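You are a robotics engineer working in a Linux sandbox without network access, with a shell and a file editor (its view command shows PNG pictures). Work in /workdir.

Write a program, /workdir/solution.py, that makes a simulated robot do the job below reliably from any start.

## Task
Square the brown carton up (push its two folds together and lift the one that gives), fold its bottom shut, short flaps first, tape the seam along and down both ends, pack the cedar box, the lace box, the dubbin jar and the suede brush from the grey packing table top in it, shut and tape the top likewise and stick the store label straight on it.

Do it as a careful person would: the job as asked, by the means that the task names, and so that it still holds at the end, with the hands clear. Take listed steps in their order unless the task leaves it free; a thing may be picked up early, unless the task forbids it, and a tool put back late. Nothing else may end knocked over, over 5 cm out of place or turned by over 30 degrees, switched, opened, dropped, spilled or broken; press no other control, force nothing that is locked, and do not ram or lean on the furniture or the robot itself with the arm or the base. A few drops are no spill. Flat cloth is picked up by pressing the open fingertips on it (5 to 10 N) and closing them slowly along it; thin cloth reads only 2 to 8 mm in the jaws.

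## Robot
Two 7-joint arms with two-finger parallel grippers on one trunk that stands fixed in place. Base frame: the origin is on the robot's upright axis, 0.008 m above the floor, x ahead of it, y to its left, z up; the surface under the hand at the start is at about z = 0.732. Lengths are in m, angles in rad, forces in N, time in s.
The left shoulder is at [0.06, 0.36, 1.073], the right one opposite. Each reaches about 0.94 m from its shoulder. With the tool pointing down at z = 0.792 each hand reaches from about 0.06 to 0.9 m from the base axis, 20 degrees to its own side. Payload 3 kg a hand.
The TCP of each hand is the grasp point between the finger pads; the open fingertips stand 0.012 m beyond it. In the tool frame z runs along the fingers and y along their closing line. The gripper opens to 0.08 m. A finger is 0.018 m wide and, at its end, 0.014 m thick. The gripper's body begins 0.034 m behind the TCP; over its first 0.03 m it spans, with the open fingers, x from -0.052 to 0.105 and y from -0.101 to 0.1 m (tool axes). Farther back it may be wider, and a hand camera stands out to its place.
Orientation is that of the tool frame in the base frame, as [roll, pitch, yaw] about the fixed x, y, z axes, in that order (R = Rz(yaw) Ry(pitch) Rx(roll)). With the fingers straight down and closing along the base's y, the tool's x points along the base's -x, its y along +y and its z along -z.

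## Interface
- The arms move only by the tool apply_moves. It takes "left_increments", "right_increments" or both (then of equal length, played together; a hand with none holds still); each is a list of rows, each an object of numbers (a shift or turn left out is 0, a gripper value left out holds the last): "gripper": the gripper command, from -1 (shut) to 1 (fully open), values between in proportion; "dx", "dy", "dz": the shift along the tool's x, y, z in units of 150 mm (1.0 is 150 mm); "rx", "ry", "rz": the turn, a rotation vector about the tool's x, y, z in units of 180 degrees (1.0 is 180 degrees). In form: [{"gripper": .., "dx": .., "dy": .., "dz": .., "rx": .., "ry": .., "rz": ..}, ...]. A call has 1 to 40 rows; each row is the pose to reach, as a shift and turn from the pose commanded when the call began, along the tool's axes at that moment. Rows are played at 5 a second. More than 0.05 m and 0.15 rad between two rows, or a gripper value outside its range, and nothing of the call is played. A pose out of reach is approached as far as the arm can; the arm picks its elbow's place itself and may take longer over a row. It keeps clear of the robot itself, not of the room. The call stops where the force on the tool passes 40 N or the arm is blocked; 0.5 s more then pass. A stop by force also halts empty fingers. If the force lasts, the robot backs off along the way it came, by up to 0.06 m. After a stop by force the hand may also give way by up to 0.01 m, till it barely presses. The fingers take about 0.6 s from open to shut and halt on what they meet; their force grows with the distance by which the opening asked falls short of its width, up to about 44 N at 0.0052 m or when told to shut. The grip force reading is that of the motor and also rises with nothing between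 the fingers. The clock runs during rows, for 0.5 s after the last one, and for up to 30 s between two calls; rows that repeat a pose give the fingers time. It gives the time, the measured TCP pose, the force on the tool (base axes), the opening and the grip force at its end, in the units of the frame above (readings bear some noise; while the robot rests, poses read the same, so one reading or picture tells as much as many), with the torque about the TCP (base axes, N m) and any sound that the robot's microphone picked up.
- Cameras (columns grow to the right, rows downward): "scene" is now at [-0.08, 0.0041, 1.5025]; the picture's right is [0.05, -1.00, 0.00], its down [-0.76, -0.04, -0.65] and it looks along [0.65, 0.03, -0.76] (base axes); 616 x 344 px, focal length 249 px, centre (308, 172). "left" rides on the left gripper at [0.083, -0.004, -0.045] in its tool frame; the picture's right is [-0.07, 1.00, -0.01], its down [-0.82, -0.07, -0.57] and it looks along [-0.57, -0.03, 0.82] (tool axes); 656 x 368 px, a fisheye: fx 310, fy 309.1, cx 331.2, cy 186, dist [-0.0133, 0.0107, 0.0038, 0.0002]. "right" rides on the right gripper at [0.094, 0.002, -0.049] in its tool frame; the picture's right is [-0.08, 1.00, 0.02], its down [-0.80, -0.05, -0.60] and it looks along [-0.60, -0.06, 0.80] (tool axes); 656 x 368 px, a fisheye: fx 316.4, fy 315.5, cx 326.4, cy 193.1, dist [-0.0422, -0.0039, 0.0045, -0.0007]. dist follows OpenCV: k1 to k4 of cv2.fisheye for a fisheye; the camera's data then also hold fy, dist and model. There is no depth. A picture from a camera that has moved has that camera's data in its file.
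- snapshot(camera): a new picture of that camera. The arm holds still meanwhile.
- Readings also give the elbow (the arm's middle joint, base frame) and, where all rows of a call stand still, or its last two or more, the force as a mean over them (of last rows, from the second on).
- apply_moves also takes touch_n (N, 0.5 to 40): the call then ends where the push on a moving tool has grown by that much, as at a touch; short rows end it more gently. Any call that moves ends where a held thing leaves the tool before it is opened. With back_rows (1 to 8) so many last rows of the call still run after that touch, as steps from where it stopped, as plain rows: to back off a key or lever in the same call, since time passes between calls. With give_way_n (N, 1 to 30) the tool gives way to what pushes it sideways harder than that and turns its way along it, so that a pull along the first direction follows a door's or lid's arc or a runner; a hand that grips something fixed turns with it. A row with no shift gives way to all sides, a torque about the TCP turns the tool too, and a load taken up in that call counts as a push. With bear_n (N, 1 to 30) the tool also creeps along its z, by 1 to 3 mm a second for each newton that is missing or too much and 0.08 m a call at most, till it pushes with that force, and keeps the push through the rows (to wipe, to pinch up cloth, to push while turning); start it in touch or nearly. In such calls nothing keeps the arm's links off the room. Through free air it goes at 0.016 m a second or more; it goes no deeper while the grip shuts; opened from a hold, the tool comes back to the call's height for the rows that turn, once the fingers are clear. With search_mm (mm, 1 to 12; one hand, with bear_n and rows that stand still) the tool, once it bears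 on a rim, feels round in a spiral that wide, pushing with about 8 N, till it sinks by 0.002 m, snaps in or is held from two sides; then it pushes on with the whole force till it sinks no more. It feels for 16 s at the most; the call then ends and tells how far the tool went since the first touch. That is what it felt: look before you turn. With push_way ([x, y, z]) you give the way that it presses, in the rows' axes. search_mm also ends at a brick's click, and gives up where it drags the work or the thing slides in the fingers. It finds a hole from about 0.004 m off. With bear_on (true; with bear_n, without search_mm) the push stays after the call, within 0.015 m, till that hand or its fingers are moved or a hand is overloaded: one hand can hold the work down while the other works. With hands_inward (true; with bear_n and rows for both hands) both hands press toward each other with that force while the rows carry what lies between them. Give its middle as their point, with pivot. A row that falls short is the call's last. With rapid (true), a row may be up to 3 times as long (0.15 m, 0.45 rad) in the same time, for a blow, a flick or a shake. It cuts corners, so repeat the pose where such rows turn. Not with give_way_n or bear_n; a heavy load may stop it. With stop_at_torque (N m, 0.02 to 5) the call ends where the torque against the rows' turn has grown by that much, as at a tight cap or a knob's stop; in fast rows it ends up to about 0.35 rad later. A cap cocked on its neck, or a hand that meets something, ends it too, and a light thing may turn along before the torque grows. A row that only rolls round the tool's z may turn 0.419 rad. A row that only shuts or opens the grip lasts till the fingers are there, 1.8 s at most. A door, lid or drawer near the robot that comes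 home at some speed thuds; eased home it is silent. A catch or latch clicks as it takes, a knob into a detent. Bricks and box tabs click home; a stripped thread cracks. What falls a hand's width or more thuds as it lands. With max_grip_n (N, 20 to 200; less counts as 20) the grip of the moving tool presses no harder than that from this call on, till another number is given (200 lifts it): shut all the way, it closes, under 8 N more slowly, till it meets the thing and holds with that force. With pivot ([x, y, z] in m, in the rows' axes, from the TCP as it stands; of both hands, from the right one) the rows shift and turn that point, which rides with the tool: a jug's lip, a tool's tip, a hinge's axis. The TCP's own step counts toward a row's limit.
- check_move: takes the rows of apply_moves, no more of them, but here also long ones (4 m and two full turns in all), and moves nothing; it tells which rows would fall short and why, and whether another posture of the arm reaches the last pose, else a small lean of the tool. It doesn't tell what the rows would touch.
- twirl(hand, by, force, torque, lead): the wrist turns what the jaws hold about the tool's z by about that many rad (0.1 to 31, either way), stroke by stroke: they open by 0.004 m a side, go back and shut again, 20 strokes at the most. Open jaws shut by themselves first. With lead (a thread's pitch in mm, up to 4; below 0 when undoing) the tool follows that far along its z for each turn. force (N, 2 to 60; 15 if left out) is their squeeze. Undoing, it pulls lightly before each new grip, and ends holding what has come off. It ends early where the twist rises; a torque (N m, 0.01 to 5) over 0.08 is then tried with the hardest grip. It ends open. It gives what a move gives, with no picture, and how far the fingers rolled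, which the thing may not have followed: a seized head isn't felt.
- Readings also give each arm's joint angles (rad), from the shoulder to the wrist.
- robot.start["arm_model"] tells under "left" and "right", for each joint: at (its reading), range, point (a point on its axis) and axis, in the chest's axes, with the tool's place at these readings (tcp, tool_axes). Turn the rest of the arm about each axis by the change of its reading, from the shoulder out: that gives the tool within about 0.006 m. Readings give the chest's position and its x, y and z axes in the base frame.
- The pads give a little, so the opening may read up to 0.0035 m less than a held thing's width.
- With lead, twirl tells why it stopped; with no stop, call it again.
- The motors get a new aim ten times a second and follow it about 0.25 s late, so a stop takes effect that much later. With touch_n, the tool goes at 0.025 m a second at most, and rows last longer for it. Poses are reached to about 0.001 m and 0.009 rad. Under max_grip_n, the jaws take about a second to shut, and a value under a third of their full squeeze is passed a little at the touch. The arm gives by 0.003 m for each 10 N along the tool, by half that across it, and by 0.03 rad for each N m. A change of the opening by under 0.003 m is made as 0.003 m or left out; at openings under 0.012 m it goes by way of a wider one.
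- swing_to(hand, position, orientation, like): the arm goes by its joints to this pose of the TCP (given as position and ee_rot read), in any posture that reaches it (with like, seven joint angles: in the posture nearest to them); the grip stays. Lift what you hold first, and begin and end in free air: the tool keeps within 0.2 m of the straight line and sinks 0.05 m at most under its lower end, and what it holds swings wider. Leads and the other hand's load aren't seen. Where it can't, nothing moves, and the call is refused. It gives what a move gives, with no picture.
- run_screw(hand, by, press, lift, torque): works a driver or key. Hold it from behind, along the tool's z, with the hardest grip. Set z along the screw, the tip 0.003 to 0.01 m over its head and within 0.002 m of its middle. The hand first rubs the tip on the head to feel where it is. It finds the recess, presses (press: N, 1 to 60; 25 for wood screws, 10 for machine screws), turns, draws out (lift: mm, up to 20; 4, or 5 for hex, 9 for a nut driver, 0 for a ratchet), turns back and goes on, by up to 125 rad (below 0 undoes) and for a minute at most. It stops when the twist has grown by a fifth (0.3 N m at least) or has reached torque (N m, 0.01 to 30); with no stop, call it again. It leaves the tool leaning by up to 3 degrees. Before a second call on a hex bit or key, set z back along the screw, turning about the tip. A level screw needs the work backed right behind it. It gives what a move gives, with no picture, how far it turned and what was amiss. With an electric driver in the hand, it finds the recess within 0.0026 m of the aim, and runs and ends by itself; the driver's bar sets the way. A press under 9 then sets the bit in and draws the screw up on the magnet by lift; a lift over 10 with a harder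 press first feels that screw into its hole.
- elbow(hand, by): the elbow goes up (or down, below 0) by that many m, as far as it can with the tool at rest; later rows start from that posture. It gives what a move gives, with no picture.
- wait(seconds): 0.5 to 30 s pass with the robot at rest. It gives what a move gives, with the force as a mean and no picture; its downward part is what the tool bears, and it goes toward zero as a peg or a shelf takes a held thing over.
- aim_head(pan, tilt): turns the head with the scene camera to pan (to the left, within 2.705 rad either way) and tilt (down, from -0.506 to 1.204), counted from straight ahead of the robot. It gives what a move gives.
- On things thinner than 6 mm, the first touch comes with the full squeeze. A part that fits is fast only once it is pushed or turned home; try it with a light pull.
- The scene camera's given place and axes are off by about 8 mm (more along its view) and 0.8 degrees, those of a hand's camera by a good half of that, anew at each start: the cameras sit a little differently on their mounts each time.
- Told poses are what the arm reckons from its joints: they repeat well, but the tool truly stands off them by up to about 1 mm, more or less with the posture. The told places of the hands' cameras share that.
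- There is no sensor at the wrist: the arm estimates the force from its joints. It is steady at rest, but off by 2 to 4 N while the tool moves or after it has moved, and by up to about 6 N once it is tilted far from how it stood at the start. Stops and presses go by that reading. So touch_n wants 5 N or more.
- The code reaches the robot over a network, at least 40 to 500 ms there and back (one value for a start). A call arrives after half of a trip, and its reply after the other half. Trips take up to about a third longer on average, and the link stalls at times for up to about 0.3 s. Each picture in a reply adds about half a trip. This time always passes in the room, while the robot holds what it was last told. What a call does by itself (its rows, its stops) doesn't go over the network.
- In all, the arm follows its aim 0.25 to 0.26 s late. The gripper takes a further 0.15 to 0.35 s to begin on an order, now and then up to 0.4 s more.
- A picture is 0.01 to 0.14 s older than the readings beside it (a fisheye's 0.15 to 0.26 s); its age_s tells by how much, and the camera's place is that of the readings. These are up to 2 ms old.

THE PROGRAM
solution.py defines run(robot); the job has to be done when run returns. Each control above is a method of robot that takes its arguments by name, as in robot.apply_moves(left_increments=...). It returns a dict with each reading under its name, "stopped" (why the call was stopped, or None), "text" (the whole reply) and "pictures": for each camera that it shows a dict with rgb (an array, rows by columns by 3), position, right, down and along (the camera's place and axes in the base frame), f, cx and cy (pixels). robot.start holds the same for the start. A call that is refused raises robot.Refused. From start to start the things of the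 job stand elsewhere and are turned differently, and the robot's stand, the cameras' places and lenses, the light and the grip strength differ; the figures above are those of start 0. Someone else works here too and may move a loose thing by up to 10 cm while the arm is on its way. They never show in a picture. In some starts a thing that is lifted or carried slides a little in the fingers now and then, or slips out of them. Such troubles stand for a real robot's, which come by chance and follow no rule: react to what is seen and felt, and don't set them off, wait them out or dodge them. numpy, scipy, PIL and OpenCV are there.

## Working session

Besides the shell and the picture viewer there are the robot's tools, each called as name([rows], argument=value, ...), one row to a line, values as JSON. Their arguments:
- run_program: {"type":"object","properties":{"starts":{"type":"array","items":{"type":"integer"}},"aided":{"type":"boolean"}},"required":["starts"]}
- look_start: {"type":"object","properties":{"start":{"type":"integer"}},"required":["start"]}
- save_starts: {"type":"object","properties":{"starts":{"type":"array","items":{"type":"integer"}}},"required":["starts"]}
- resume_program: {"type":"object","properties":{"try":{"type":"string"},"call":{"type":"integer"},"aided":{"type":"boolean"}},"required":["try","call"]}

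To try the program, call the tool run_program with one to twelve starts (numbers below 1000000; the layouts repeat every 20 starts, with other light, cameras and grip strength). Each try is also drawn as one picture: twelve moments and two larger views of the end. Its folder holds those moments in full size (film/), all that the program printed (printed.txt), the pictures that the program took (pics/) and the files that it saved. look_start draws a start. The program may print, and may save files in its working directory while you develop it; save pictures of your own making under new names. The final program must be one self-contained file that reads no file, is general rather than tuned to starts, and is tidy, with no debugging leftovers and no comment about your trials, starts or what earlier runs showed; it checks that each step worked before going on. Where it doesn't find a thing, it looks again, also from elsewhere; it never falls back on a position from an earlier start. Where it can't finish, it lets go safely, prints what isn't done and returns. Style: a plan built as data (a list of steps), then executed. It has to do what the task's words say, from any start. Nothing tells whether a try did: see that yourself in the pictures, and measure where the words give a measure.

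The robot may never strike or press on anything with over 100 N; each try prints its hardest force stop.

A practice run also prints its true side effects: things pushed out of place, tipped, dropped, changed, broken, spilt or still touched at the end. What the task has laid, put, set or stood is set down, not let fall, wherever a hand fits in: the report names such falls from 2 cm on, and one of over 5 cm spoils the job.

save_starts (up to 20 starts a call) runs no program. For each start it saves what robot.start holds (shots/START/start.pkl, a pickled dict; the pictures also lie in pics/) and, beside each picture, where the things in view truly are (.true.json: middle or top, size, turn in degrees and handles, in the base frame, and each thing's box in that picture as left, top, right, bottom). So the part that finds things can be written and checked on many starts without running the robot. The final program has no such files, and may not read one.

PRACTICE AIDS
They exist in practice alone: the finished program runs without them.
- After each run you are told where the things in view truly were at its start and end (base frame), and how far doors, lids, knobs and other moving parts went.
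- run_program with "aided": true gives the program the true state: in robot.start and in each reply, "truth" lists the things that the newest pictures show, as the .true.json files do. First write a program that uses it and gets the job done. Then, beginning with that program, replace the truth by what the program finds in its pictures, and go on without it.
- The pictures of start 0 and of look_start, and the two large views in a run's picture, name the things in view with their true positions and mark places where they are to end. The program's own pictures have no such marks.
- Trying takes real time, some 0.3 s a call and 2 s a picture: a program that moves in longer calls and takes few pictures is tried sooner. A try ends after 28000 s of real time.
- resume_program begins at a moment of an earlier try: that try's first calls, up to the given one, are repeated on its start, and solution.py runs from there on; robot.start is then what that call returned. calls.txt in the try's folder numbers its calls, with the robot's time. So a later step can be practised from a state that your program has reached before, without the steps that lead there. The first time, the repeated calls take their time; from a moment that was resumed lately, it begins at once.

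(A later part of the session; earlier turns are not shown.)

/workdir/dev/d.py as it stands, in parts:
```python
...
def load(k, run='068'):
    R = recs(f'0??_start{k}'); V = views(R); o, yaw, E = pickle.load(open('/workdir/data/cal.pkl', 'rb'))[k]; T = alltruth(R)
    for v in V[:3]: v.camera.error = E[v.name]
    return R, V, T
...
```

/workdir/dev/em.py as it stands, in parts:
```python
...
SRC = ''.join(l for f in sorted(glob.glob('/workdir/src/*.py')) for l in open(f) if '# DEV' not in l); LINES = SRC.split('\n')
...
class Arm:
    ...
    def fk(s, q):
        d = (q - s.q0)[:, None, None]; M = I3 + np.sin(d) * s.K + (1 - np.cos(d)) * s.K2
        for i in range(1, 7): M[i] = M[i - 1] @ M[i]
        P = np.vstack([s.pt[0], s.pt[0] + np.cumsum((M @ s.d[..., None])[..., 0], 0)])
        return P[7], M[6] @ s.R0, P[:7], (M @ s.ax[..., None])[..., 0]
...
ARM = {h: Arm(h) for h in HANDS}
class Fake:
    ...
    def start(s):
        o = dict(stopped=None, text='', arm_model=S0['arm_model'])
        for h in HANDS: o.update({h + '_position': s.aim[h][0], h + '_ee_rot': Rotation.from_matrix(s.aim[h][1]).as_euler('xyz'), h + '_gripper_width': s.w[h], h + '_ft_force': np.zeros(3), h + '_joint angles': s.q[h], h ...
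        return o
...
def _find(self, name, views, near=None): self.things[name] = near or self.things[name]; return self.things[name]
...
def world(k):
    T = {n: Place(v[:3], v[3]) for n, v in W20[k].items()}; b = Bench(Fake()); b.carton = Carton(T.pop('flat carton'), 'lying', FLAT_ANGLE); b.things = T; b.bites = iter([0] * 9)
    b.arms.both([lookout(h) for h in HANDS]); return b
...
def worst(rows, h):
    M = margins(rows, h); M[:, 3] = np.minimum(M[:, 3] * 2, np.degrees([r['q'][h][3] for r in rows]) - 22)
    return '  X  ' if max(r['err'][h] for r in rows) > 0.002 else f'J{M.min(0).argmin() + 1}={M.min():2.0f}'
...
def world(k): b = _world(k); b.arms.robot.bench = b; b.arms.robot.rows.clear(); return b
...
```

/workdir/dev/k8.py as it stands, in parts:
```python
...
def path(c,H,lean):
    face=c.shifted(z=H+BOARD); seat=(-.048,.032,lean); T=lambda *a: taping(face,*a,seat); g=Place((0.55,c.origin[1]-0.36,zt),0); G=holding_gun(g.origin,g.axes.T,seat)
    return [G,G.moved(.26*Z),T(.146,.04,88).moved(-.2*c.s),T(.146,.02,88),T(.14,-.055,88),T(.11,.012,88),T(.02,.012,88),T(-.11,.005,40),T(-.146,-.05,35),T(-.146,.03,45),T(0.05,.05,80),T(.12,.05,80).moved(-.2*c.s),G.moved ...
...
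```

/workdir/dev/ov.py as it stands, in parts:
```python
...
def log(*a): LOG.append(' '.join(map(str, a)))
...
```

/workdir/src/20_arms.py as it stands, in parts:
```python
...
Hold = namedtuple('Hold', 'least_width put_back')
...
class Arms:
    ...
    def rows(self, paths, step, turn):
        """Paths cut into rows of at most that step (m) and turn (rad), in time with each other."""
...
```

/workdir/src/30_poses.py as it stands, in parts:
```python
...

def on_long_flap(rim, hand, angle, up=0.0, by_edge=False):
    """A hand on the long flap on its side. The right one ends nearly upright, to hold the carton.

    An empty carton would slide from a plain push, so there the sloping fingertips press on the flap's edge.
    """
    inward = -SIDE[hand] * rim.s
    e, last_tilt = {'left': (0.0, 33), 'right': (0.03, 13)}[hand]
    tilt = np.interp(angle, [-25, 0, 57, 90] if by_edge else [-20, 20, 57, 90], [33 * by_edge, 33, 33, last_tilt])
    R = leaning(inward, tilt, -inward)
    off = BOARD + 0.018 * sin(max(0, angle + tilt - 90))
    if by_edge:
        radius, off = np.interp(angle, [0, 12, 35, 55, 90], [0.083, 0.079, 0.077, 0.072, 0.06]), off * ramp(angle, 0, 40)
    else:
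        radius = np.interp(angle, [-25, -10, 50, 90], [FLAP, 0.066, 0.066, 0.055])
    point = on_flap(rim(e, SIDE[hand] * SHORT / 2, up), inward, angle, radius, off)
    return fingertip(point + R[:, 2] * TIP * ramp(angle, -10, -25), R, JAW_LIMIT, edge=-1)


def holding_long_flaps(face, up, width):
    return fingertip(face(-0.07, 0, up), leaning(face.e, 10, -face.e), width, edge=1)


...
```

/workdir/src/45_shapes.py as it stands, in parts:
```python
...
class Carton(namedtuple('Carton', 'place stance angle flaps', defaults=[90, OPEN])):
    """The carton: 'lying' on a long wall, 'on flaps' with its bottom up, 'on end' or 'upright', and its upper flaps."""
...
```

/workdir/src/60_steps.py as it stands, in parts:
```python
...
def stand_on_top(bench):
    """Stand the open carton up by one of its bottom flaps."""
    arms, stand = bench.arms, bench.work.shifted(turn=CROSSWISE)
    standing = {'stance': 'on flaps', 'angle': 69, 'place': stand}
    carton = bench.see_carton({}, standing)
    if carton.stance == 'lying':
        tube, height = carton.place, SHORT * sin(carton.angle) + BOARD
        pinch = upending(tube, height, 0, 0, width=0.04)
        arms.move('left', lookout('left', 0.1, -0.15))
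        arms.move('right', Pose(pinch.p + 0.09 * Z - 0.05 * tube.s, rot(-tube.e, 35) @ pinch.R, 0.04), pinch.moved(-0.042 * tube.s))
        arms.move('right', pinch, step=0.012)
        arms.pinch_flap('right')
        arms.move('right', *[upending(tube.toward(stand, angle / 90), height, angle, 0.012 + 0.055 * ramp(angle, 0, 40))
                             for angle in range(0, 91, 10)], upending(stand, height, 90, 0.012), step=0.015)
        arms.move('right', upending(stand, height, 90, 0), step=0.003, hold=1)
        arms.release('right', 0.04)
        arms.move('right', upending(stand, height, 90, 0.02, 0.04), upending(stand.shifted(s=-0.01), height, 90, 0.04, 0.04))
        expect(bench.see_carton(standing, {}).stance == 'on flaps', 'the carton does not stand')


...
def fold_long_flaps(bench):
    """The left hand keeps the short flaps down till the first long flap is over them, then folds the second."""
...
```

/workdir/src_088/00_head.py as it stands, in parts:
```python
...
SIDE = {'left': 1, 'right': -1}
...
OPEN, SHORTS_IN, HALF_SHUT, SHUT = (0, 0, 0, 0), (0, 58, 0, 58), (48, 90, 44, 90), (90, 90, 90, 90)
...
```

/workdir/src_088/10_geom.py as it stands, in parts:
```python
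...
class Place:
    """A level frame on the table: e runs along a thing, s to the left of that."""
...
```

View /tmp/a.png

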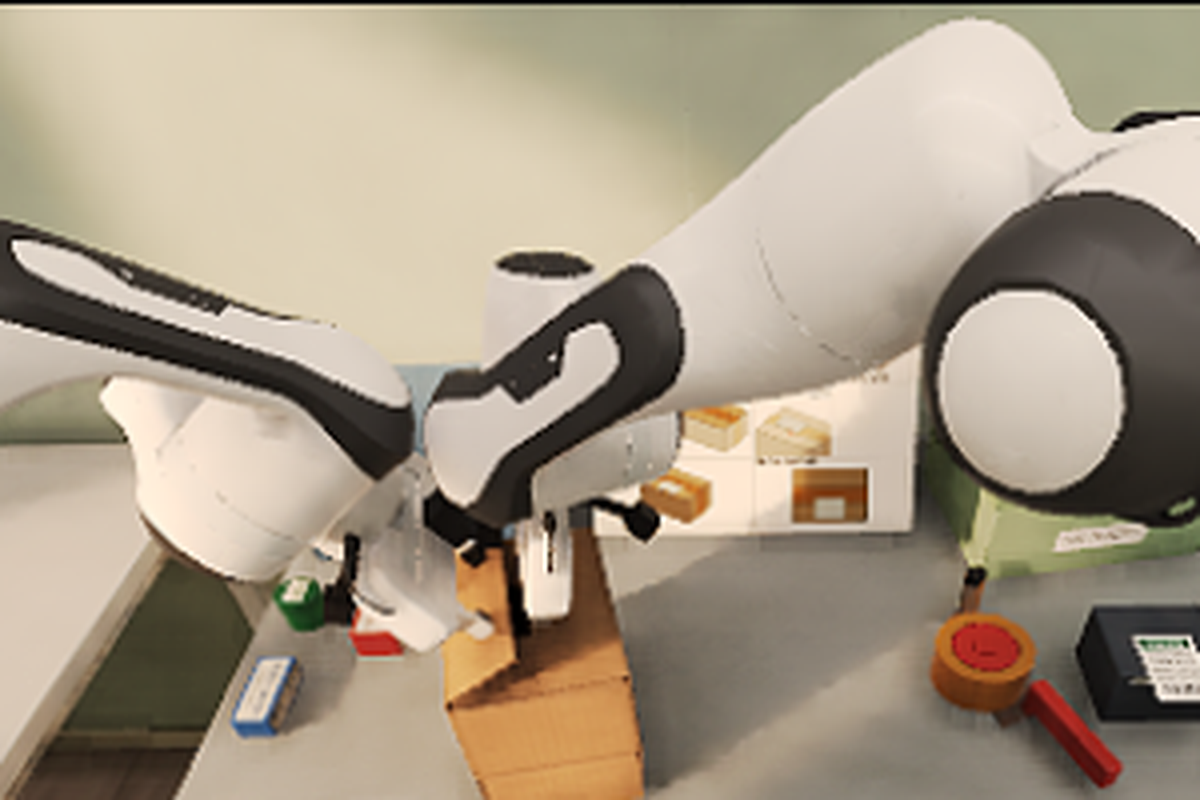

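```bash
cd /workdir && cat dev/q1.py; cat dev/ov.py | head -90
```

```text
import pickle, sys, numpy as np
np.set_printoptions(precision=2, suppress=True, linewidth=220)
Q=pickle.load(open(f'/workdir/runs/{sys.argv[1]}/states.pkl','rb'))['q']
a,b=int(sys.argv[2]),int(sys.argv[3])
for c,(l,r) in Q:
    if a<=c<=b: print(c, np.array(l[1]), np.degrees(l[0]).round().astype(int), '|', np.array(r[1]), np.degrees(r[0]).round().astype(int))


# ---- dev overlay
import pickle, base64, traceback, time
np.set_printoptions(precision=3, suppress=True, linewidth=200)
REC, TRUE, STATES, LOG, QS = [], {}, {}, [], []
def truth(o):
    t = o.get('truth', [])
    if isinstance(t, dict): t = t.get('things', t)
    return {x['name']: x for x in t}
def TL(): return TRUE.get('store label', dict(centre=[0, 0, 0], yaw=0, foot_top_z=0))
def log(*a): LOG.append(' '.join(map(str, a)))
LIM = {'left': [[-2.86234, 2.86234], [-1.72788, 1.72788], [-2.86234, 2.86234], [0.10472, 3.03687], [-2.86234, 2.86234], [-0.57596, 3.12414], [-3.64774, 2.07694]], 'right': [[-2.86234, 2.86234], [-1.72788, 1.72788], [-2.86234, 2.86234], [0.10472, 3.03687], [-2.86234, 2.86234], [-0.57596, 3.12414], [-3.64774, 2.07694]]}
class Dev: calls = CALLS0; step = -1
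_call, _look, _fit, _find = Arms.call, Bench.look, Bench.see_carton, Bench.find
def jm(arms, h):
    q = np.array(arms.readings[h + '_joint angles']); lim = np.array(LIM[h]); m = np.minimum(q - lim[:, 0], lim[:, 1] - q)
    return f' J{m.argmin() + 1}:{m.min():.2f}' if m.min() < 0.15 else ''
def call(self, control, **kw):
    o = _call(self, control, **kw); Dev.calls += 1
    if control not in ('snapshot', 'check_move'):
        QS.append((Dev.calls, [(o[h + '_joint angles'], o[h + '_position'], o[h + '_ee_rot']) for h in HANDS]))
        fr = [f for f in traceback.extract_stack() if f.name in STEPNAMES]
        log(f"  #{Dev.calls} t{o['time_s']:.0f} L{fr[-1].lineno if fr else 0}", *[f"{h[0]}{'*' if h + '_increments' in kw else ''} {self.pose(h).p} F{self.force(h).round().astype(int)} w{self.width(h) * 1000:.1f}{jm(self, h)}" for h in HANDS], (o['stopped'] or '')[:150], *[l[:160] for l in o['text'].split('\n') if 'heard' in l or 'out of reach' in l])
    return o
def look(self, *names):
    V = []
    for c in names or self.cameras:
        V += _look(self, c); o = self.arms.readings; p = dict(o['pictures'][c]); p['rgb'] = cv2.imencode('.png', np.ascontiguousarray(p['rgb']))[1]; t = truth(o)
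        REC.append(dict(tag=Dev.step, call=Dev.calls, cam=c, pic=p, tool=V[-1].tool and tuple(V[-1].tool), truth=t)); TRUE.update({k: {**v, 'call': Dev.calls} for k, v in t.items()})
    g = TRUE.get('red tape gun')
    if self.arms.holds['right'] and self.arms.holds['right'][0] == 0.015 and g: p = self.arms.pose('right'); log('GUN in hand', p.R.T @ (g['centre'] - p.p), 'tilt', g['tilt'])
    return V
def true_carton():
    d = {k[13:]: v for k, v in TRUE.items() if k.startswith('brown carton') and v['call'] > Dev.calls - 3}; s = ''
    for a, b in (('left wall', 'right wall'), ('', 'back wall')):
        if a in d and b in d: s = f"{(np.array(d[a]['centre']) + d[b]['centre']) / 2}"
    if '' in d: s += f" yaw {d['']['yaw']} tilt {d['']['tilt']}"
    return s + ' ' + ' '.join(f"{''.join(w[0] for w in k.split())}={v['now']:.0f}" for k, v in sorted(d.items()) if abs(v.get('now', 0)) > 1.5)
def see_carton(self, *a, **k):
    try: return _fit(self, *a, **k)
    finally:
        c = max(self.fits, key=lambda f: f.agreement).values
        log(f'CARTON {c.stance} {c.place.origin[:2]} {c.place.yaw:.1f} {c.angle:.1f} {np.round(c.flaps).astype(int)} agr', *[f'{f.agreement:.2f}' for f in self.fits], '| true', true_carton())
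def find_(self, name, views, near=None, kind=None):
    p = _find(self, name, views, near, kind); t = TRUE.get({'tape gun': 'red tape gun', 'label': 'store label'}.get(name, name))
    log('FIND', kind or name, *(['none'] if p is None else [p.values[[0, 1, 3]], np.round(p.info, 2), t and ((p.origin - t['centre'])[:2] * 1000).round()])); return p
Arms.call, Bench.look, Bench.see_carton, Bench.find = call, look, see_carton, find_
def enc(x):
    if isinstance(x, Place): return ('P', x.values.tolist())
    if isinstance(x, Camera): return ('K', {k: enc(v) for k, v in vars(x).items()})
    if isinstance(x, Pose): return ('O', [enc(v) for v in x])
    if isinstance(x, Carton): return ('C', [enc(v) for v in x])
    if isinstance(x, dict): return ('D', {k: enc(v) for k, v in x.items()})
    if isinstance(x, np.ndarray): return ('A', x.tolist())
    return ('V', x)
def dec(x):
    k, v = x
    if k == 'K': c = Camera((0, 0)); vars(c).update({a: dec(b) for a, b in v.items()}); return c
    return {'P': lambda: Place(v[:3], v[3]), 'O': lambda: Pose(*map(dec, v)), 'C': lambda: Carton(*map(dec, v)), 'D': lambda: {a: dec(b) for a, b in v.items()}, 'A': lambda: np.array(v), 'V': lambda: v}[k]()
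_init, _run = Bench.__init__, run
def init(self, robot):
    _init(self, robot); Dev.bench = self
    if STATE: vars(self).update(dec(pickle.loads(base64.b64decode(STATE))))
Bench.__init__ = init
def snapshot_state(bench): return (Dev.calls, enc({k: v for k, v in vars(bench).items() if k not in ('arms', 'fits', 'views', 'bites')}))
def wrapped(i, step):
    def do(bench, *a):
        Dev.step = i; STATES.setdefault(i, snapshot_state(bench)); log(f'STEP {i} {step.what} @{Dev.calls}')
        try: r = step.do(bench, *a)
        except Exception as x: log('FAIL', repr(x)[:200], [f.lineno for f in traceback.extract_tb(x.__traceback__)]); bench.look(); raise
        STATES[i + 1] = snapshot_state(bench); return r
    return step._replace(do=do)
PLAN = [wrapped(i, s) for i, s in enumerate(PLAN)][FIRST:LAST]
def run(robot):
    try: _run(robot)
    except Exception as x:
        if not isinstance(x, Trouble): print(traceback.format_exc()[-700:])
        Dev.bench.look()
    finally:
        STATES['end'] = snapshot_state(Dev.bench); STATES['q'] = QS
        pickle.dump(REC, open('rec.pkl', 'wb')); pickle.dump(STATES, open('states.pkl', 'wb')); open('log.txt', 'w').write('\n'.join(LOG) + '\n')
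```

```bash
cd /workdir && cat > dev/wr.py <<'E'
"""least gap between the two arms' wrist links, per step, from joint angles at the calls' ends"""
import pickle, sys, glob, re, numpy as np
from scipy.spatial.transform import Rotation as Ro
np.set_printoptions(precision=3, suppress=True, linewidth=220)
S=pickle.load(open('/workdir/shots/0/start.pkl','rb')); M=S['arm_model']; CH=np.array([0,0,1.0733])
def chain(h,q):
    m=M[h]; J=m['joints'] if 'joints' in m else m
    P=np.array([j['point'] for j in J],float); A=np.array([j['axis'] for j in J],float)
    for i,j in enumerate(J):
        R=Ro.from_rotvec(A[i]*(q[i]-j['at'])).as_matrix(); P[i+1:]=(P[i+1:]-P[i])@R.T+P[i]; A[i+1:]=A[i+1:]@R.T
    return P+CH,A
def balls(h,q,sg):
    P,A=chain(h,q); w=P[5]; f=A[4]*np.sign(A[4]@(w-P[3])); side=sg*A[5]
    B=[(w,0.05),(w+0.08*side,0.05),(w+0.08*side-0.06*f,0.04),(w+0.06*side-0.13*f,0.04),(w-0.22*f,0.06),(w-0.3*f,0.06),(P[3],0.07)]
    B+=[(P[6]+t*A[6],0.046) for t in (-0.05,0,0.05)]
    return B
def gap(l,r,sg): return min(np.linalg.norm(a-b)-ra-rb for a,ra in balls('left',l,sg) for b,rb in balls('right',r,sg))
if __name__=='__main__':
  for run in sorted(sum([glob.glob(f'/workdir/runs/{a}*') for a in sys.argv[2:]],[])):
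    Q=pickle.load(open(run+'/states.pkl','rb'))['q']; st=[(int(c),int(i)) for i,c in re.findall(r'STEP (\d+) .*@(\d+)',open(run+'/log.txt').read())]
    best={}
    for c,(l,r) in Q:
        s=[i for k,i in st if k<c][-1]; g=gap(l[0],r[0],float(sys.argv[1]))
        if g<best.get(s,(9,))[0]: best[s]=(g,c,np.degrees(l[0][2]),np.degrees(r[0][2]))
    print(run[-12:],*[f'{s}:{g*1000:.0f}@{c}({a:.0f},{b:.0f})' for s,(g,c,a,b) in best.items() if g<0.075])
E
python3 dev/wr.py 1 094_start125; python3 dev/wr.py -1 094_start125
```

```text
Traceback (most recent call last):
  File "/workdir/dev/wr.py", line 23, in <module>
    s=[i for k,i in st if k<c][-1]; g=gap(l[0],r[0],float(sys.argv[1]))
                                      ~~~^^^^^^^^^^^^^^^^^^^^^^^^^^^^^^
  File "/workdir/dev/wr.py", line 17, in gap
    def gap(l,r,sg): return min(np.linalg.norm(a-b)-ra-rb for a,ra in balls('left',l,sg) for b,rb in balls('right',r,sg))
                                                                      ~~~~~^^^^^^^^^^^^^
  File "/workdir/dev/wr.py", line 13, in balls
    P,A=chain(h,q); w=P[5]; f=A[4]*np.sign(A[4]@(w-P[3])); side=sg*A[5]
        ~~~~~^^^^^
  File "/workdir/dev/wr.py", line 8, in chain
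    P=np.array([j['point'] for j in J],float); A=np.array([j['axis'] for j in J],float)
                ~^^^^^^^^^
TypeError: string indices must be integers, not 'str'
Traceback (most recent call last):
  File "/workdir/dev/wr.py", line 23, in <module>
    s=[i for k,i in st if k<c][-1]; g=gap(l[0],r[0],float(sys.argv[1]))
                                      ~~~^^^^^^^^^^^^^^^^^^^^^^^^^^^^^^
  File "/workdir/dev/wr.py", line 17, in gap
    def gap(l,r,sg): return min(np.linalg.norm(a-b)-ra-rb for a,ra in balls('left',l,sg) for b,rb in balls('right',r,sg))
                                                                      ~~~~~^^^^^^^^^^^^^
  File "/workdir/dev/wr.py", line 13, in balls
    P,A=chain(h,q); w=P[5]; f=A[4]*np.sign(A[4]@(w-P[3])); side=sg*A[5]
        ~~~~~^^^^^
  File "/workdir/dev/wr.py", line 8, in chain
    P=np.array([j['point'] for j in J],float); A=np.array([j['axis'] for j in J],float)
                ~^^^^^^^^^
TypeError: string indices must be integers, not 'str'
```

```bash
cd /workdir && head -c 5000 dev/em.py; cat dev/m2.py
```

```text
"""kinematic emulator: runs the real steps against a fake robot with ideal perception"""
import glob, pickle, sys, traceback, copy, math, os
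SRC = ''.join(l for f in sorted(glob.glob('/workdir/src/*.py')) for l in open(f) if '# DEV' not in l); LINES = SRC.split('\n')
exec(compile(SRC.replace('push > 0.8 * newtons', 'True'), 'src', 'exec'))
np.set_printoptions(precision=3, suppress=True, linewidth=220)
S0 = pickle.load(open('/workdir/shots/0/start.pkl', 'rb')); W20 = pickle.load(open('/workdir/data/world20.pkl', 'rb'))
STEPNAMES = re.findall(r'^def (\w+)', open('/workdir/src/60_steps.py').read(), re.M)
def cross(a, b): return a[:, [1, 2, 0]] * b[:, [2, 0, 1]] - a[:, [2, 0, 1]] * b[:, [1, 2, 0]]
I3, I6 = np.eye(3), np.eye(6)
class Arm:
    def __init__(s, h):
        m = S0['arm_model'][h]; s.h = h; s.q0 = np.array(m['at']); s.lim = np.array(m['range']); c = np.array(S0['chest position'])
        s.pt = np.array(m['point']) + c; s.ax = unit(m['axis']); s.tcp = np.array(m['tcp']) + c; s.R0 = np.array(m['tool_axes']).T
        s.K = np.array([[[0, -a[2], a[1]], [a[2], 0, -a[0]], [-a[1], a[0], 0]] for a in s.ax]); s.K2 = s.K @ s.K; s.d = np.diff(np.vstack([s.pt, s.tcp]), axis=0)
    def fk(s, q):
        d = (q - s.q0)[:, None, None]; M = I3 + np.sin(d) * s.K + (1 - np.cos(d)) * s.K2
        for i in range(1, 7): M[i] = M[i - 1] @ M[i]
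        P = np.vstack([s.pt[0], s.pt[0] + np.cumsum((M @ s.d[..., None])[..., 0], 0)])
        return P[7], M[6] @ s.R0, P[:7], (M @ s.ax[..., None])[..., 0]
    def ik(s, p, R, q, it=4, like=None):
        for k in range(it + 1):
            pp, RR, P, A = s.fk(q); D = R @ RR.T
            e = np.array([*(p - pp), 0.1 * (D[2, 1] - D[1, 2]), 0.1 * (D[0, 2] - D[2, 0]), 0.1 * (D[1, 0] - D[0, 1])]); err = math.sqrt(e @ e)
            if k == it or (err < 3e-4 and like is None): break
            J = np.vstack([cross(A, pp - P).T, 0.2 * A.T]); w = np.ones(7)
            for _ in range(3):
                Jw = J * w; G = Jw.T @ np.linalg.inv(Jw @ J.T + 2e-5 * I6); dq = G @ e
                if like is not None and k < it - 3: g = 0.5 * (like - q); dq = dq + g - G @ (J @ g)
                hit = ((q + dq < s.lim[:, 0]) & (dq < 0) | (q + dq > s.lim[:, 1]) & (dq > 0)) & (w == 1)
                if not hit.any(): break
                w[hit] = 1e-3
            q = np.clip(q + dq * min(1, 0.3 / (np.abs(dq).max() + 1e-9)), s.lim[:, 0], s.lim[:, 1])
        return q, err, P
ARM = {h: Arm(h) for h in HANDS}
class Fake:
    class Refused(Exception): pass
    def __init__(s):
        s.q = {h: ARM[h].q0.copy() for h in HANDS}; s.aim = {h: ARM[h].fk(s.q[h])[:2] for h in HANDS}; s.w = dict.fromkeys(HANDS, 0.08); s.rows = []; s.P = {h: ARM[h].fk(s.q[h])[2] for h in HANDS}; s.step = 0
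    @property
    def start(s):
        o = dict(stopped=None, text='', arm_model=S0['arm_model'])
        for h in HANDS: o.update({h + '_position': s.aim[h][0], h + '_ee_rot': Rotation.from_matrix(s.aim[h][1]).as_euler('xyz'), h + '_gripper_width': s.w[h], h + '_ft_force': np.zeros(3), h + '_joint angles': s.q[h], h + '_elbow': s.P[h][3]})
        return o
    def line(s):
        f = sys._getframe()
        while f and not (f.f_code.co_name in STEPNAMES or f.f_code.co_name == 'exp'): f = f.f_back
        return f.f_lineno if f else 0
    def note(s, line, err, kind='row'): s.rows.append(dict(step=s.step, line=line, kind=kind, q=dict(s.q), aim=dict(s.aim), P=dict(s.P), w=dict(s.w), err=err))
    def apply_moves(s, **kw):
        hands = [h for h in HANDS if h + '_increments' in kw]; start = dict(s.aim); line = s.line()
        for rows in zip(*[kw[h + '_increments'] for h in hands]):
            err = dict.fromkeys(HANDS, 0)
            for h, r in zip(hands, rows):
                p0, R0 = start[h]; p = p0 + R0 @ [r['dx'], r['dy'], r['dz']] * 0.15; R = R0 @ cv2.Rodrigues(np.pi * np.array([r['rx'], r['ry'], r['rz']]))[0]
                if abs(s.q[h][5]) < 0.35:
                    for t in (0.33, 0.67): s.q[h] = ARM[h].ik(s.aim[h][0] * (1 - t) + t * p, s.aim[h][1] * (1 - t) + t * R, s.q[h], 2)[0]
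                s.q[h], err[h], s.P[h] = ARM[h].ik(p, R, s.q[h], 6); s.aim[h] = (p, R)
                if 'gripper' in r: s.w[h] = (r['gripper'] + 1) * 0.04
            s.note(line, err)
        return s.start
    def swing_to(s, hand, position, orientation, like):
        p, R = np.array(position), Rotation.from_euler('xyz', orientation).as_matrix(); like = np.array(like)
        s.q[hand], e, s.P[hand] = ARM[hand].ik(p, R, like.copy(), 25, like); s.aim[hand] = (p, R); s.note(s.line(), {**dict.fromkeys(HANDS, 0), hand: e}, 'swing'); return s.start
def _shut(self, hand, force=200):
    w = sys._getframe(1).f_locals.get('widths', (0.002, 0.004)); self.robot.w[hand] = np.mean(w); return np.mean(w)
def _see(self, *guesses, hands=HANDS):
    c = self.carton._replace(**(guesses or [{}])[0]); self.watch(c.place, hands); self.carton = c._replace(place=NOISE(c)); return self.carton
def NOISE(c): return c.place
def _see_label(bench,exec(open('/workdir/dev/em.py').read())
from multiprocessing import Pool
def one(k):
    b=play(world(k),range(1,20)); R=b.arms.robot.rows; w=b.work
    pickle.dump([{a:r[a] for a in ('step','line','kind','q','aim','w','P')} for r in R],open(f'/tmp/rows{k}.pkl','wb'))
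    return k,w.values[[0,1,3]],'cl%.0f sl%.0f'%(1000*clearance(w.world(working_needs()[1]),solids_of(b.things,FIXTURES)),1000*slack_at(w,working_needs()[0])),report(R),'|',clashes(R)+' | '+selfdist(R)
L=set()
for r in Pool(2).imap(one,map(int,sys.argv[1:]) if sys.argv[1:] else range(20)): print(*r); L|=set(map(int,re.findall(r'L(\d+)',r[3]+r[5])))
for l in sorted(L)[:25]: print(l,LINES[l-1].strip()[:100])
```

```bash
cd /workdir && tail -c +5001 dev/em.py
```

```text
 spot):
    bench.arms.move('left', Pose(spot(-0.04, 0, 0.14), pointing(-Z, -spot.e), JAW_LIMIT), hold=1); return spot
Arms.shut, Arms.check_hold, Bench.look, Bench.see_carton, see_label = _shut, lambda *a: None, lambda *a: [], _see, _see_label
tape_seen = lambda *a: 1
def seen_in_carton(bench, name):
    place = bench.carton.place; bench.arms.move("left", Pose(place(0, -0.005, 0.25), pointing(-Z, place.s), JAW_LIMIT)); return True
def _find(self, name, views, near=None): self.things[name] = near or self.things[name]; return self.things[name]
Bench.find = _find
expect = lambda *a: None; FIRM_GIVE = 0
def world(k):
    T = {n: Place(v[:3], v[3]) for n, v in W20[k].items()}; b = Bench(Fake()); b.carton = Carton(T.pop('flat carton'), 'lying', FLAT_ANGLE); b.things = T; b.bites = iter([0] * 9)
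    b.arms.both([lookout(h) for h in HANDS]); return b
def play(b, steps):
    f = b.arms.robot
    for i in steps:
        f.step = i; n = len(f.rows); PLAN[i].do(b, *PLAN[i].arguments)
        for h in HANDS:
            if max([r['err'][h] for r in f.rows[n:]] + [0]) > 0.01:
                aim, m = b.arms.aim[h], len(f.rows); f.q[h] = ARM[h].q0.copy(); f.aim[h] = ARM[h].fk(f.q[h])[:2]; b.arms.aim[h] = Pose(*f.aim[h]); b.arms.move(h, aim); del f.rows[m:]
    return b
def margins(rows, h):
    Q = np.array([r['q'][h] for r in rows]); return np.degrees(np.minimum(Q - ARM[h].lim[:, 0], ARM[h].lim[:, 1] - Q))
def report(rows, thr=8):
    out = {}
    for (step, line), g in itertools.groupby(rows, lambda r: (r['step'], r['line'])):
        g = list(g)
        for h in HANDS:
            M = margins(g, h); e = max(r['err'][h] for r in g); M[:, 3] = np.minimum(M[:, 3] * 2, np.degrees([r['q'][h][3] for r in g]) - 22); m = max(M.min(), 0) - (e > 0.002)
            if m < min(thr, out.get((step, h), [99])[0]) and np.ptp(M, axis=0).max() > 0.5: out[step, h] = (m, f"s{step}L{line}{h[0]}:J{M.min(0).argmin() + 1}={M.min():.0f}" + (f'!{e * 1000:.0f}' if e > 0.002 else ''))
    return ' '.join(v[1] for v in out.values())[:200]
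def worst(rows, h):
    M = margins(rows, h); M[:, 3] = np.minimum(M[:, 3] * 2, np.degrees([r['q'][h][3] for r in rows]) - 22)
    return '  X  ' if max(r['err'][h] for r in rows) > 0.002 else f'J{M.min(0).argmin() + 1}={M.min():2.0f}'
def show(rows):
    for (step, line), g in itertools.groupby(rows, lambda r: (r['step'], r['line'])):
        r = list(g)[-1]; print(step, line, *[f"{r['aim'][h][0].round(2)} {np.degrees(r['q'][h]).round().astype(int)}" for h in HANDS], LINES[line - 1].strip()[:40])
_note = Fake.note
def note(s, line, err, kind='row'):
    _note(s, line, err, kind); b = s.__dict__.get('bench')
    if b: s.rows[-1].update(things=dict(b.things), holds={h: b.arms.holds[h] and b.arms.holds[h][0] for h in HANDS}, carton=b.carton)
Fake.note = note
_world = world
def world(k): b = _world(k); b.arms.robot.bench = b; b.arms.robot.rows.clear(); return b
GUNP = wireframe(KINDS['tape gun'].solids)
def clashes(rows, thr=0.004):
    out = {}
    for (step, line), g in itertools.groupby(rows, lambda r: (r['step'], r['line'])):
        g = list(g); T = g[0]['things']
        for h in HANDS:
            H = np.array([Pose(*r['aim'][h]).world(hand_points(round(max(x['w'][h] for x in g[-1:]), 3))) for r in g])
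            if np.ptp(H, axis=0).max() < 1e-4: continue
            if g[-1]['holds'][h] == 0.015: H = np.concatenate([H, [gun_in_hand(Pose(*r['aim'][h]), GUN_SEAT, GUNP) for r in g]], 1)
            L = np.array([np.vstack([np.linspace(r['P'][h][3], r['P'][h][5], 8), r['P'][h][6]]) for r in g])
            for n in T:
                if n == 'table': continue
                S = T[n].put(KINDS[n].solids); handled = min(np.linalg.norm(r['aim'][h][0] - T[n].origin) for r in rows if r['step'] == step) < (0.05 if n in GOODS else 0.1)
                link = min((L @ a.T + b).max(-1).min() for a, b in map(planes_of, S)) - 0.05
                c = min(9 if handled else clearance(H, S).min(), link)
                if c < min(thr, out.get((step, h, n), [9])[0]): out[step, h, n] = (c, f"s{step}L{line}{h[0]}{'*' if c == link else ''}:{n.split()[0]}={c * 1000:.0f}")
    return ' '.join(v[1] for v in out.values())[:260]

def links(r, h):
    P = r['P'][h]; p, R = r['aim'][h]; K = [P[1] - 0.3 * Z, P[1], P[3], P[5], p - 0.207 * R[:, 2], p - 0.07 * R[:, 2]]
    return np.vstack([np.linspace(a, b, 8) for a, b in zip(K, K[1:])])
def selfdist(rows, thr=0.235):
    out = {}
    for r in rows[::2]:
        D = np.linalg.norm(links(r, 'left')[:, None] - links(r, 'right'), axis=-1); D[24:] += 0.02; D[:, 24:] += 0.02; D -= 0.02; i, j = np.unravel_index(D.argmin(), D.shape)
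        if D.min() < min({2: 0.205, 7: 0.128, 8: 0.168, 10: 0.175, 11: 0.188, 12: 0.2, 13: 0.21, 15: 0.19, 16: 0.138, 17: 0.168, 18: 0.15}.get(r['step'], 0.222), out.get(r['step'], [9])[0]): out[r['step']] = (D.min(), f"s{r['step']}L{r['line']}:{i // 8}{j // 8}={D.min() * 1000:.0f}")
    return ' '.join(v[1] for v in out.values())
```

```bash
cd /workdir && python3 - <<'E'
s=open('dev/wr.py').read()
a=s.index('def chain'); b=s.index('def balls')
s=s[:a]+'''def chain(h,q):
    m=M[h]; P=np.array(m['point'],float); A=np.array(m['axis'],float)
    for i in range(7):
        R=Ro.from_rotvec(A[i]*(q[i]-m['at'][i])).as_matrix(); P[i+1:]=(P[i+1:]-P[i])@R.T+P[i]; A[i+1:]=A[i+1:]@R.T
    return P+CH,A
'''+s[b:]
s=s.replace("def gap(l,r,sg): return min(np.linalg.norm(a-b)-ra-rb for a,ra in balls('left',l,sg) for b,rb in balls('right',r,sg))","def gap(l,r,sg):\n    (a,ra),(b,rb)=[map(np.array,zip(*balls(h,q,sg))) for h,q in (('left',l),('right',r))]\n    return (np.linalg.norm(a[:,None]-b,axis=-1)-ra[:,None]-rb).min()")
open('dev/wr.py','w').write(s)
E
python3 dev/wr.py 1 094_start125; python3 dev/wr.py -1 094_start125
```

```text
094_start125 7:5@204(67,5) 8:56@279(47,20) 10:52@338(15,9)
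094_start125 7:5@204(67,5) 8:56@279(47,20) 10:52@338(15,9)
```

```bash
cd /workdir && python3 - <<'E'
import sys; sys.argv=['x']; sys.path.insert(0,'dev')
from wr import *
Q=dict(pickle.load(open('runs/094_start125/states.pkl','rb'))['q'])
l,r=Q[204]
for h,x in (('left',l),('right',r)):
    P,A=chain(h,x[0]); print(h,'elbow',P[3],'P4..6',P[4],P[5],P[6],'A4',A[4],'A5',A[5],'A6',A[6])
print(np.array(M['left']['point']),np.array(M['left']['axis']))
E
```

```text
left elbow [0.192 0.382 1.371] P4..6 [0.459 0.211 1.14 ] [0.459 0.211 1.14 ] [0.55  0.163 1.047] A4 [-0.533  0.413  0.739] A5 [-0.144  0.816 -0.56 ] A6 [-0.033  0.562  0.827]
right elbow [ 0.235 -0.24   1.322] P4..6 [ 0.508 -0.029  1.135] [ 0.508 -0.029  1.135] [0.585 0.035 1.038] A4 [ 0.596  0.472 -0.649] A5 [-0.482  0.857  0.18 ] A6 [-0.009  0.201 -0.98 ]
[[ 0.06   0.36   0.   ]
 [ 0.06   0.36   0.   ]
 [-0.01   0.362  0.308]
 [ 0.07   0.359  0.326]
 [ 0.396  0.346  0.107]
 [ 0.396  0.346  0.107]
 [ 0.484  0.342  0.   ]] [[ 0.     0.    -1.   ]
 [ 0.031  1.     0.   ]
 [ 0.221 -0.007 -0.975]
 [ 0.042  0.999  0.003]
 [-0.693  0.027  0.72 ]
 [ 0.039  0.999  0.   ]
 [ 0.    -0.     1.   ]]
```

```bash
cd /workdir && python3 - <<'E'
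s=open('dev/wr.py').read()
s=s.replace("side=sg*A[5]","side=A[5]*(1 if h=='right' else -1)").replace("[(P[6]+t*A[6],0.046) for t in (-0.05,0,0.05)]","[(P[6]+t*A[6]*(1 if h=='left' else -1),0.046) for t in (0.03,0.09,0.15)]").replace("sys.argv[2:]","sys.argv[1:]").replace("float(sys.argv[1])","1")
open('dev/wr.py','w').write(s)
E
python3 dev/wr.py 087 088 094
```

```text
087_start102 2:54@67(6,25) 7:15@144(-87,6) 8:66@214(-4,25) 10:23@243(9,1) 11:73@268(21,-8) 16:13@377(22,9)
087_start104 2:44@39(12,17) 7:12@117(54,10) 10:25@218(11,9) 11:75@242(19,1) 16:7@335(29,16) 17:71@410(9,17)
087_start105 2:46@79(9,11) 7:17@155(-103,5) 8:66@228(-1,30) 10:30@257(9,14) 11:73@282(27,3) 14:57@338(31,3) 16:6@374(-5,7) 17:67@448(13,23)
087_start106 2:34@35(2,-5) 7:11@159(-107,-0) 8:66@233(-3,20) 10:21@262(10,9) 11:70@286(6,-0) 13:71@346(-54,-0) 14:58@376(-78,-0) 16:15@404(34,17) 17:72@475(13,22)
087_start108 2:27@39(4,6) 7:22@166(7,22) 8:65@237(8,21) 10:26@265(1,9) 11:75@289(7,2) 16:21@383(26,17) 17:61@464(12,39)
087_start109 2:46@65(31,16) 7:10@144(63,6) 8:71@224(12,19) 10:21@316(6,12) 11:75@340(15,3) 16:6@434(47,13) 17:72@513(18,23)
087_start110 2:15@81(5,-8) 7:11@160(68,-0) 8:63@239(3,28) 10:21@335(-1,8) 16:24@468(19,17) 17:64@550(19,38)
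087_start118 0:59@8(15,-25) 2:18@52(21,1)
088_start103 2:32@38(4,0) 7:11@127(-71,5) 8:63@205(-3,16) 10:29@234(10,8) 11:75@259(34,-1) 16:27@373(20,12) 17:63@452(8,21)
088_start111 7:10@116(69,7) 8:70@161(19,34)
088_start113 2:36@55(16,9) 7:10@133(67,4) 8:66@213(9,25) 10:30@241(-3,12) 11:72@312(-36,1) 16:24@465(5,15) 17:65@543(8,24)
088_start114 2:23@77(7,-4) 7:11@156(66,6) 8:18@224(25,-45) 10:18@336(-4,1) 11:73@362(33,-11) 14:0@464(44,-14)
088_start115 2:43@51(7,3) 7:12@132(67,6)
088_start116 2:29@36(7,-13) 7:9@116(73,7) 8:67@190(-2,23) 10:23@219(8,6) 11:75@248(23,-5) 16:6@344(-26,12) 17:71@419(9,28)
088_start118 0:59@8(15,-25) 2:36@50(5,4) 7:14@161(-76,5) 8:59@237(5,17) 10:39@268(8,22) 16:40@403(-3,23) 17:64@479(4,3)
088_start119 2:55@72(8,25) 7:13@149(74,6) 8:67@224(0,30) 10:25@253(8,12) 11:71@278(9,-2) 16:15@373(22,14)
094_start120 2:36@78(10,2) 7:9@155(67,6) 8:65@318(1,15) 10:19@347(8,7) 11:73@372(23,-4) 16:8@468(1,14) 17:70@543(1,14)
094_start121 2:43@24(18,3) 7:10@101(70,7) 8:73@175(-1,20) 10:18@204(9,5) 11:75@229(20,-6) 16:8@324(54,14)
094_start122 2:48@85(16,20) 7:21@162(-87,4) 8:65@238(-3,28) 10:32@267(8,10) 11:74@294(19,-4) 16:20@389(16,9) 17:71@464(19,32)
094_start123 0:58@8(27,-19) 2:38@54(3,10) 7:14@126(9,8) 8:51@207(-4,25) 10:38@238(8,8) 11:73@264(30,-1) 16:27@354(15,29) 17:62@438(10,17)
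094_start124 2:45@62(14,16) 7:11@140(59,-1) 10:26@241(14,10) 11:73@267(25,-2) 16:12@368(24,14) 17:67@442(11,20)
094_start125 2:41@128(8,2) 7:11@204(67,5) 8:67@310(22,20) 10:25@338(15,9)
094_start126 2:21@36(-4,-4) 7:10@119(63,12) 8:72@196(14,22) 10:30@224(7,18) 11:72@250(2,6) 16:19@346(8,19) 17:68@424(8,-11)
094_start127 2:9@56(13,-32) 7:11@144(49,14) 10:34@253(16,24) 11:74@279(17,13) 16:24@377(28,30)
```

```bash
cd /workdir && python3 - <<'E'
s=open('dev/em.py').read()
s=s.replace("def _find(self, name, views, near=None):","def _find(self, name, views, near=None, kind=None):")
s=s.replace("w = sys._getframe(1).f_locals.get('widths', (0.002, 0.004)); self.robot.w[hand]","self.holds[hand] = Hold(0, None); w = sys._getframe(1).f_locals.get('widths', (0.002, 0.004)); self.robot.w[hand]")
s+='''
def wballs(h, q):
    _, _, P, A = ARM[h].fk(q); w = P[5]; f = A[4] * np.sign(A[4] @ (w - P[3])); side = -SIDE[h] * A[5]
    return np.array([w, w + 0.08 * side, w + 0.08 * side - 0.06 * f, w + 0.06 * side - 0.13 * f, w - 0.22 * f, w - 0.3 * f, P[3]] + [P[6] + t * A[6] * SIDE[h] for t in (0.03, 0.09, 0.15)])
WR = np.array([0.05, 0.05, 0.04, 0.04, 0.06, 0.06, 0.07, 0.046, 0.046, 0.046])
def wgap(r): return (np.linalg.norm(wballs('left', r['q']['left'])[:, None] - wballs('right', r['q']['right']), axis=-1) - WR[:, None] - WR).min()
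'''
open('dev/em.py','w').write(s)
E
cat > dev/m3.py <<'E'
exec(open('/workdir/dev/em.py').read())
src=SRC[SRC.index('def on_long_flap'):SRC.index('def holding_long_flaps')]
def test(work, stance):
    b=world(0); b.work=Place((*work[:2],0.74),work[2]); b.carton=Carton(b.work,stance,90,SHORTS_IN); f=b.arms.robot
    fold_long_flaps(b); G=[wgap(r) for r in f.rows]
    return f'{min(G)*1000:4.0f}(L{f.rows[np.argmin(G)]["line"]%100} {worst(f.rows,"left")} {worst(f.rows,"right")})'
for le,lt,re_,rt in ((0,33,0.03,13),(0,33,0.03,22),(0,42,0.03,13),(0,42,0.03,22),(0.04,33,0.03,13),(-0.04,33,0.03,13),(0,38,0.03,20)):
    exec(src.replace("{'left': (0.0, 33), 'right': (0.03, 13)}",str({'left':(le,lt),'right':(re_,rt)})))
    print(le,lt,re_,rt,*[test(w,s) for w in ((0.55,0.08,3),(0.51,0.18,3),(0.59,0.03,3)) for s in ('on flaps','upright')])
E
OMP_NUM_THREADS=1 python3 dev/m3.py
```

```text
0 33 0.03 13  -10(L93 J2=60 J2=57)    1(L93 J6=60 J2=57)   -6(L89 J2=60 J2=56)    6(L89 J4=51 J6=55)  -17(L93 J2=60 J2=57)   -9(L93 J6=58 J2=57)
0 33 0.03 22    2(L93 J2=60 J2=57)   10(L93 J6=60 J2=57)   -6(L89 J2=60 J2=56)    6(L89 J4=51 J6=55)   -0(L93 J2=60 J2=57)    6(L93 J6=58 J2=57)
0 42 0.03 13    4(L93 J2=60 J2=57)   15(L93 J2=60 J2=57)   -6(L89 J2=60 J2=56)    6(L89 J4=51 J6=55)   -2(L93 J2=60 J2=57)    5(L93 J6=60 J2=57)
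0 42 0.03 22   13(L89 J2=60 J2=57)   21(L89 J2=60 J2=57)   -6(L89 J2=60 J2=56)    6(L89 J4=51 J6=55)   12(L93 J2=60 J2=57)   17(L93 J6=60 J2=57)
0.04 33 0.03 13    7(L93 J2=60 J2=57)   19(L93 J2=60 J2=57)   -6(L89 J2=60 J2=56)    6(L89 J6=58 J6=55)   -5(L93 J2=60 J2=57)    5(L93 J6=60 J2=57)
-0.04 33 0.03 13  -14(L93 J2=60 J2=57)   -9(L93 J4=57 J2=57)   -6(L89 J4=46 J2=56)    6(L89 J4=36 J6=55)  -14(L93 J2=60 J2=57)  -13(L93 J6=56 J2=57)
0 38 0.03 20   11(L93 J2=60 J2=57)   19(L93 J2=60 J2=57)   -6(L89 J2=60 J2=56)    6(L89 J4=51 J6=55)    7(L93 J2=60 J2=57)   13(L93 J6=59 J2=57)
```

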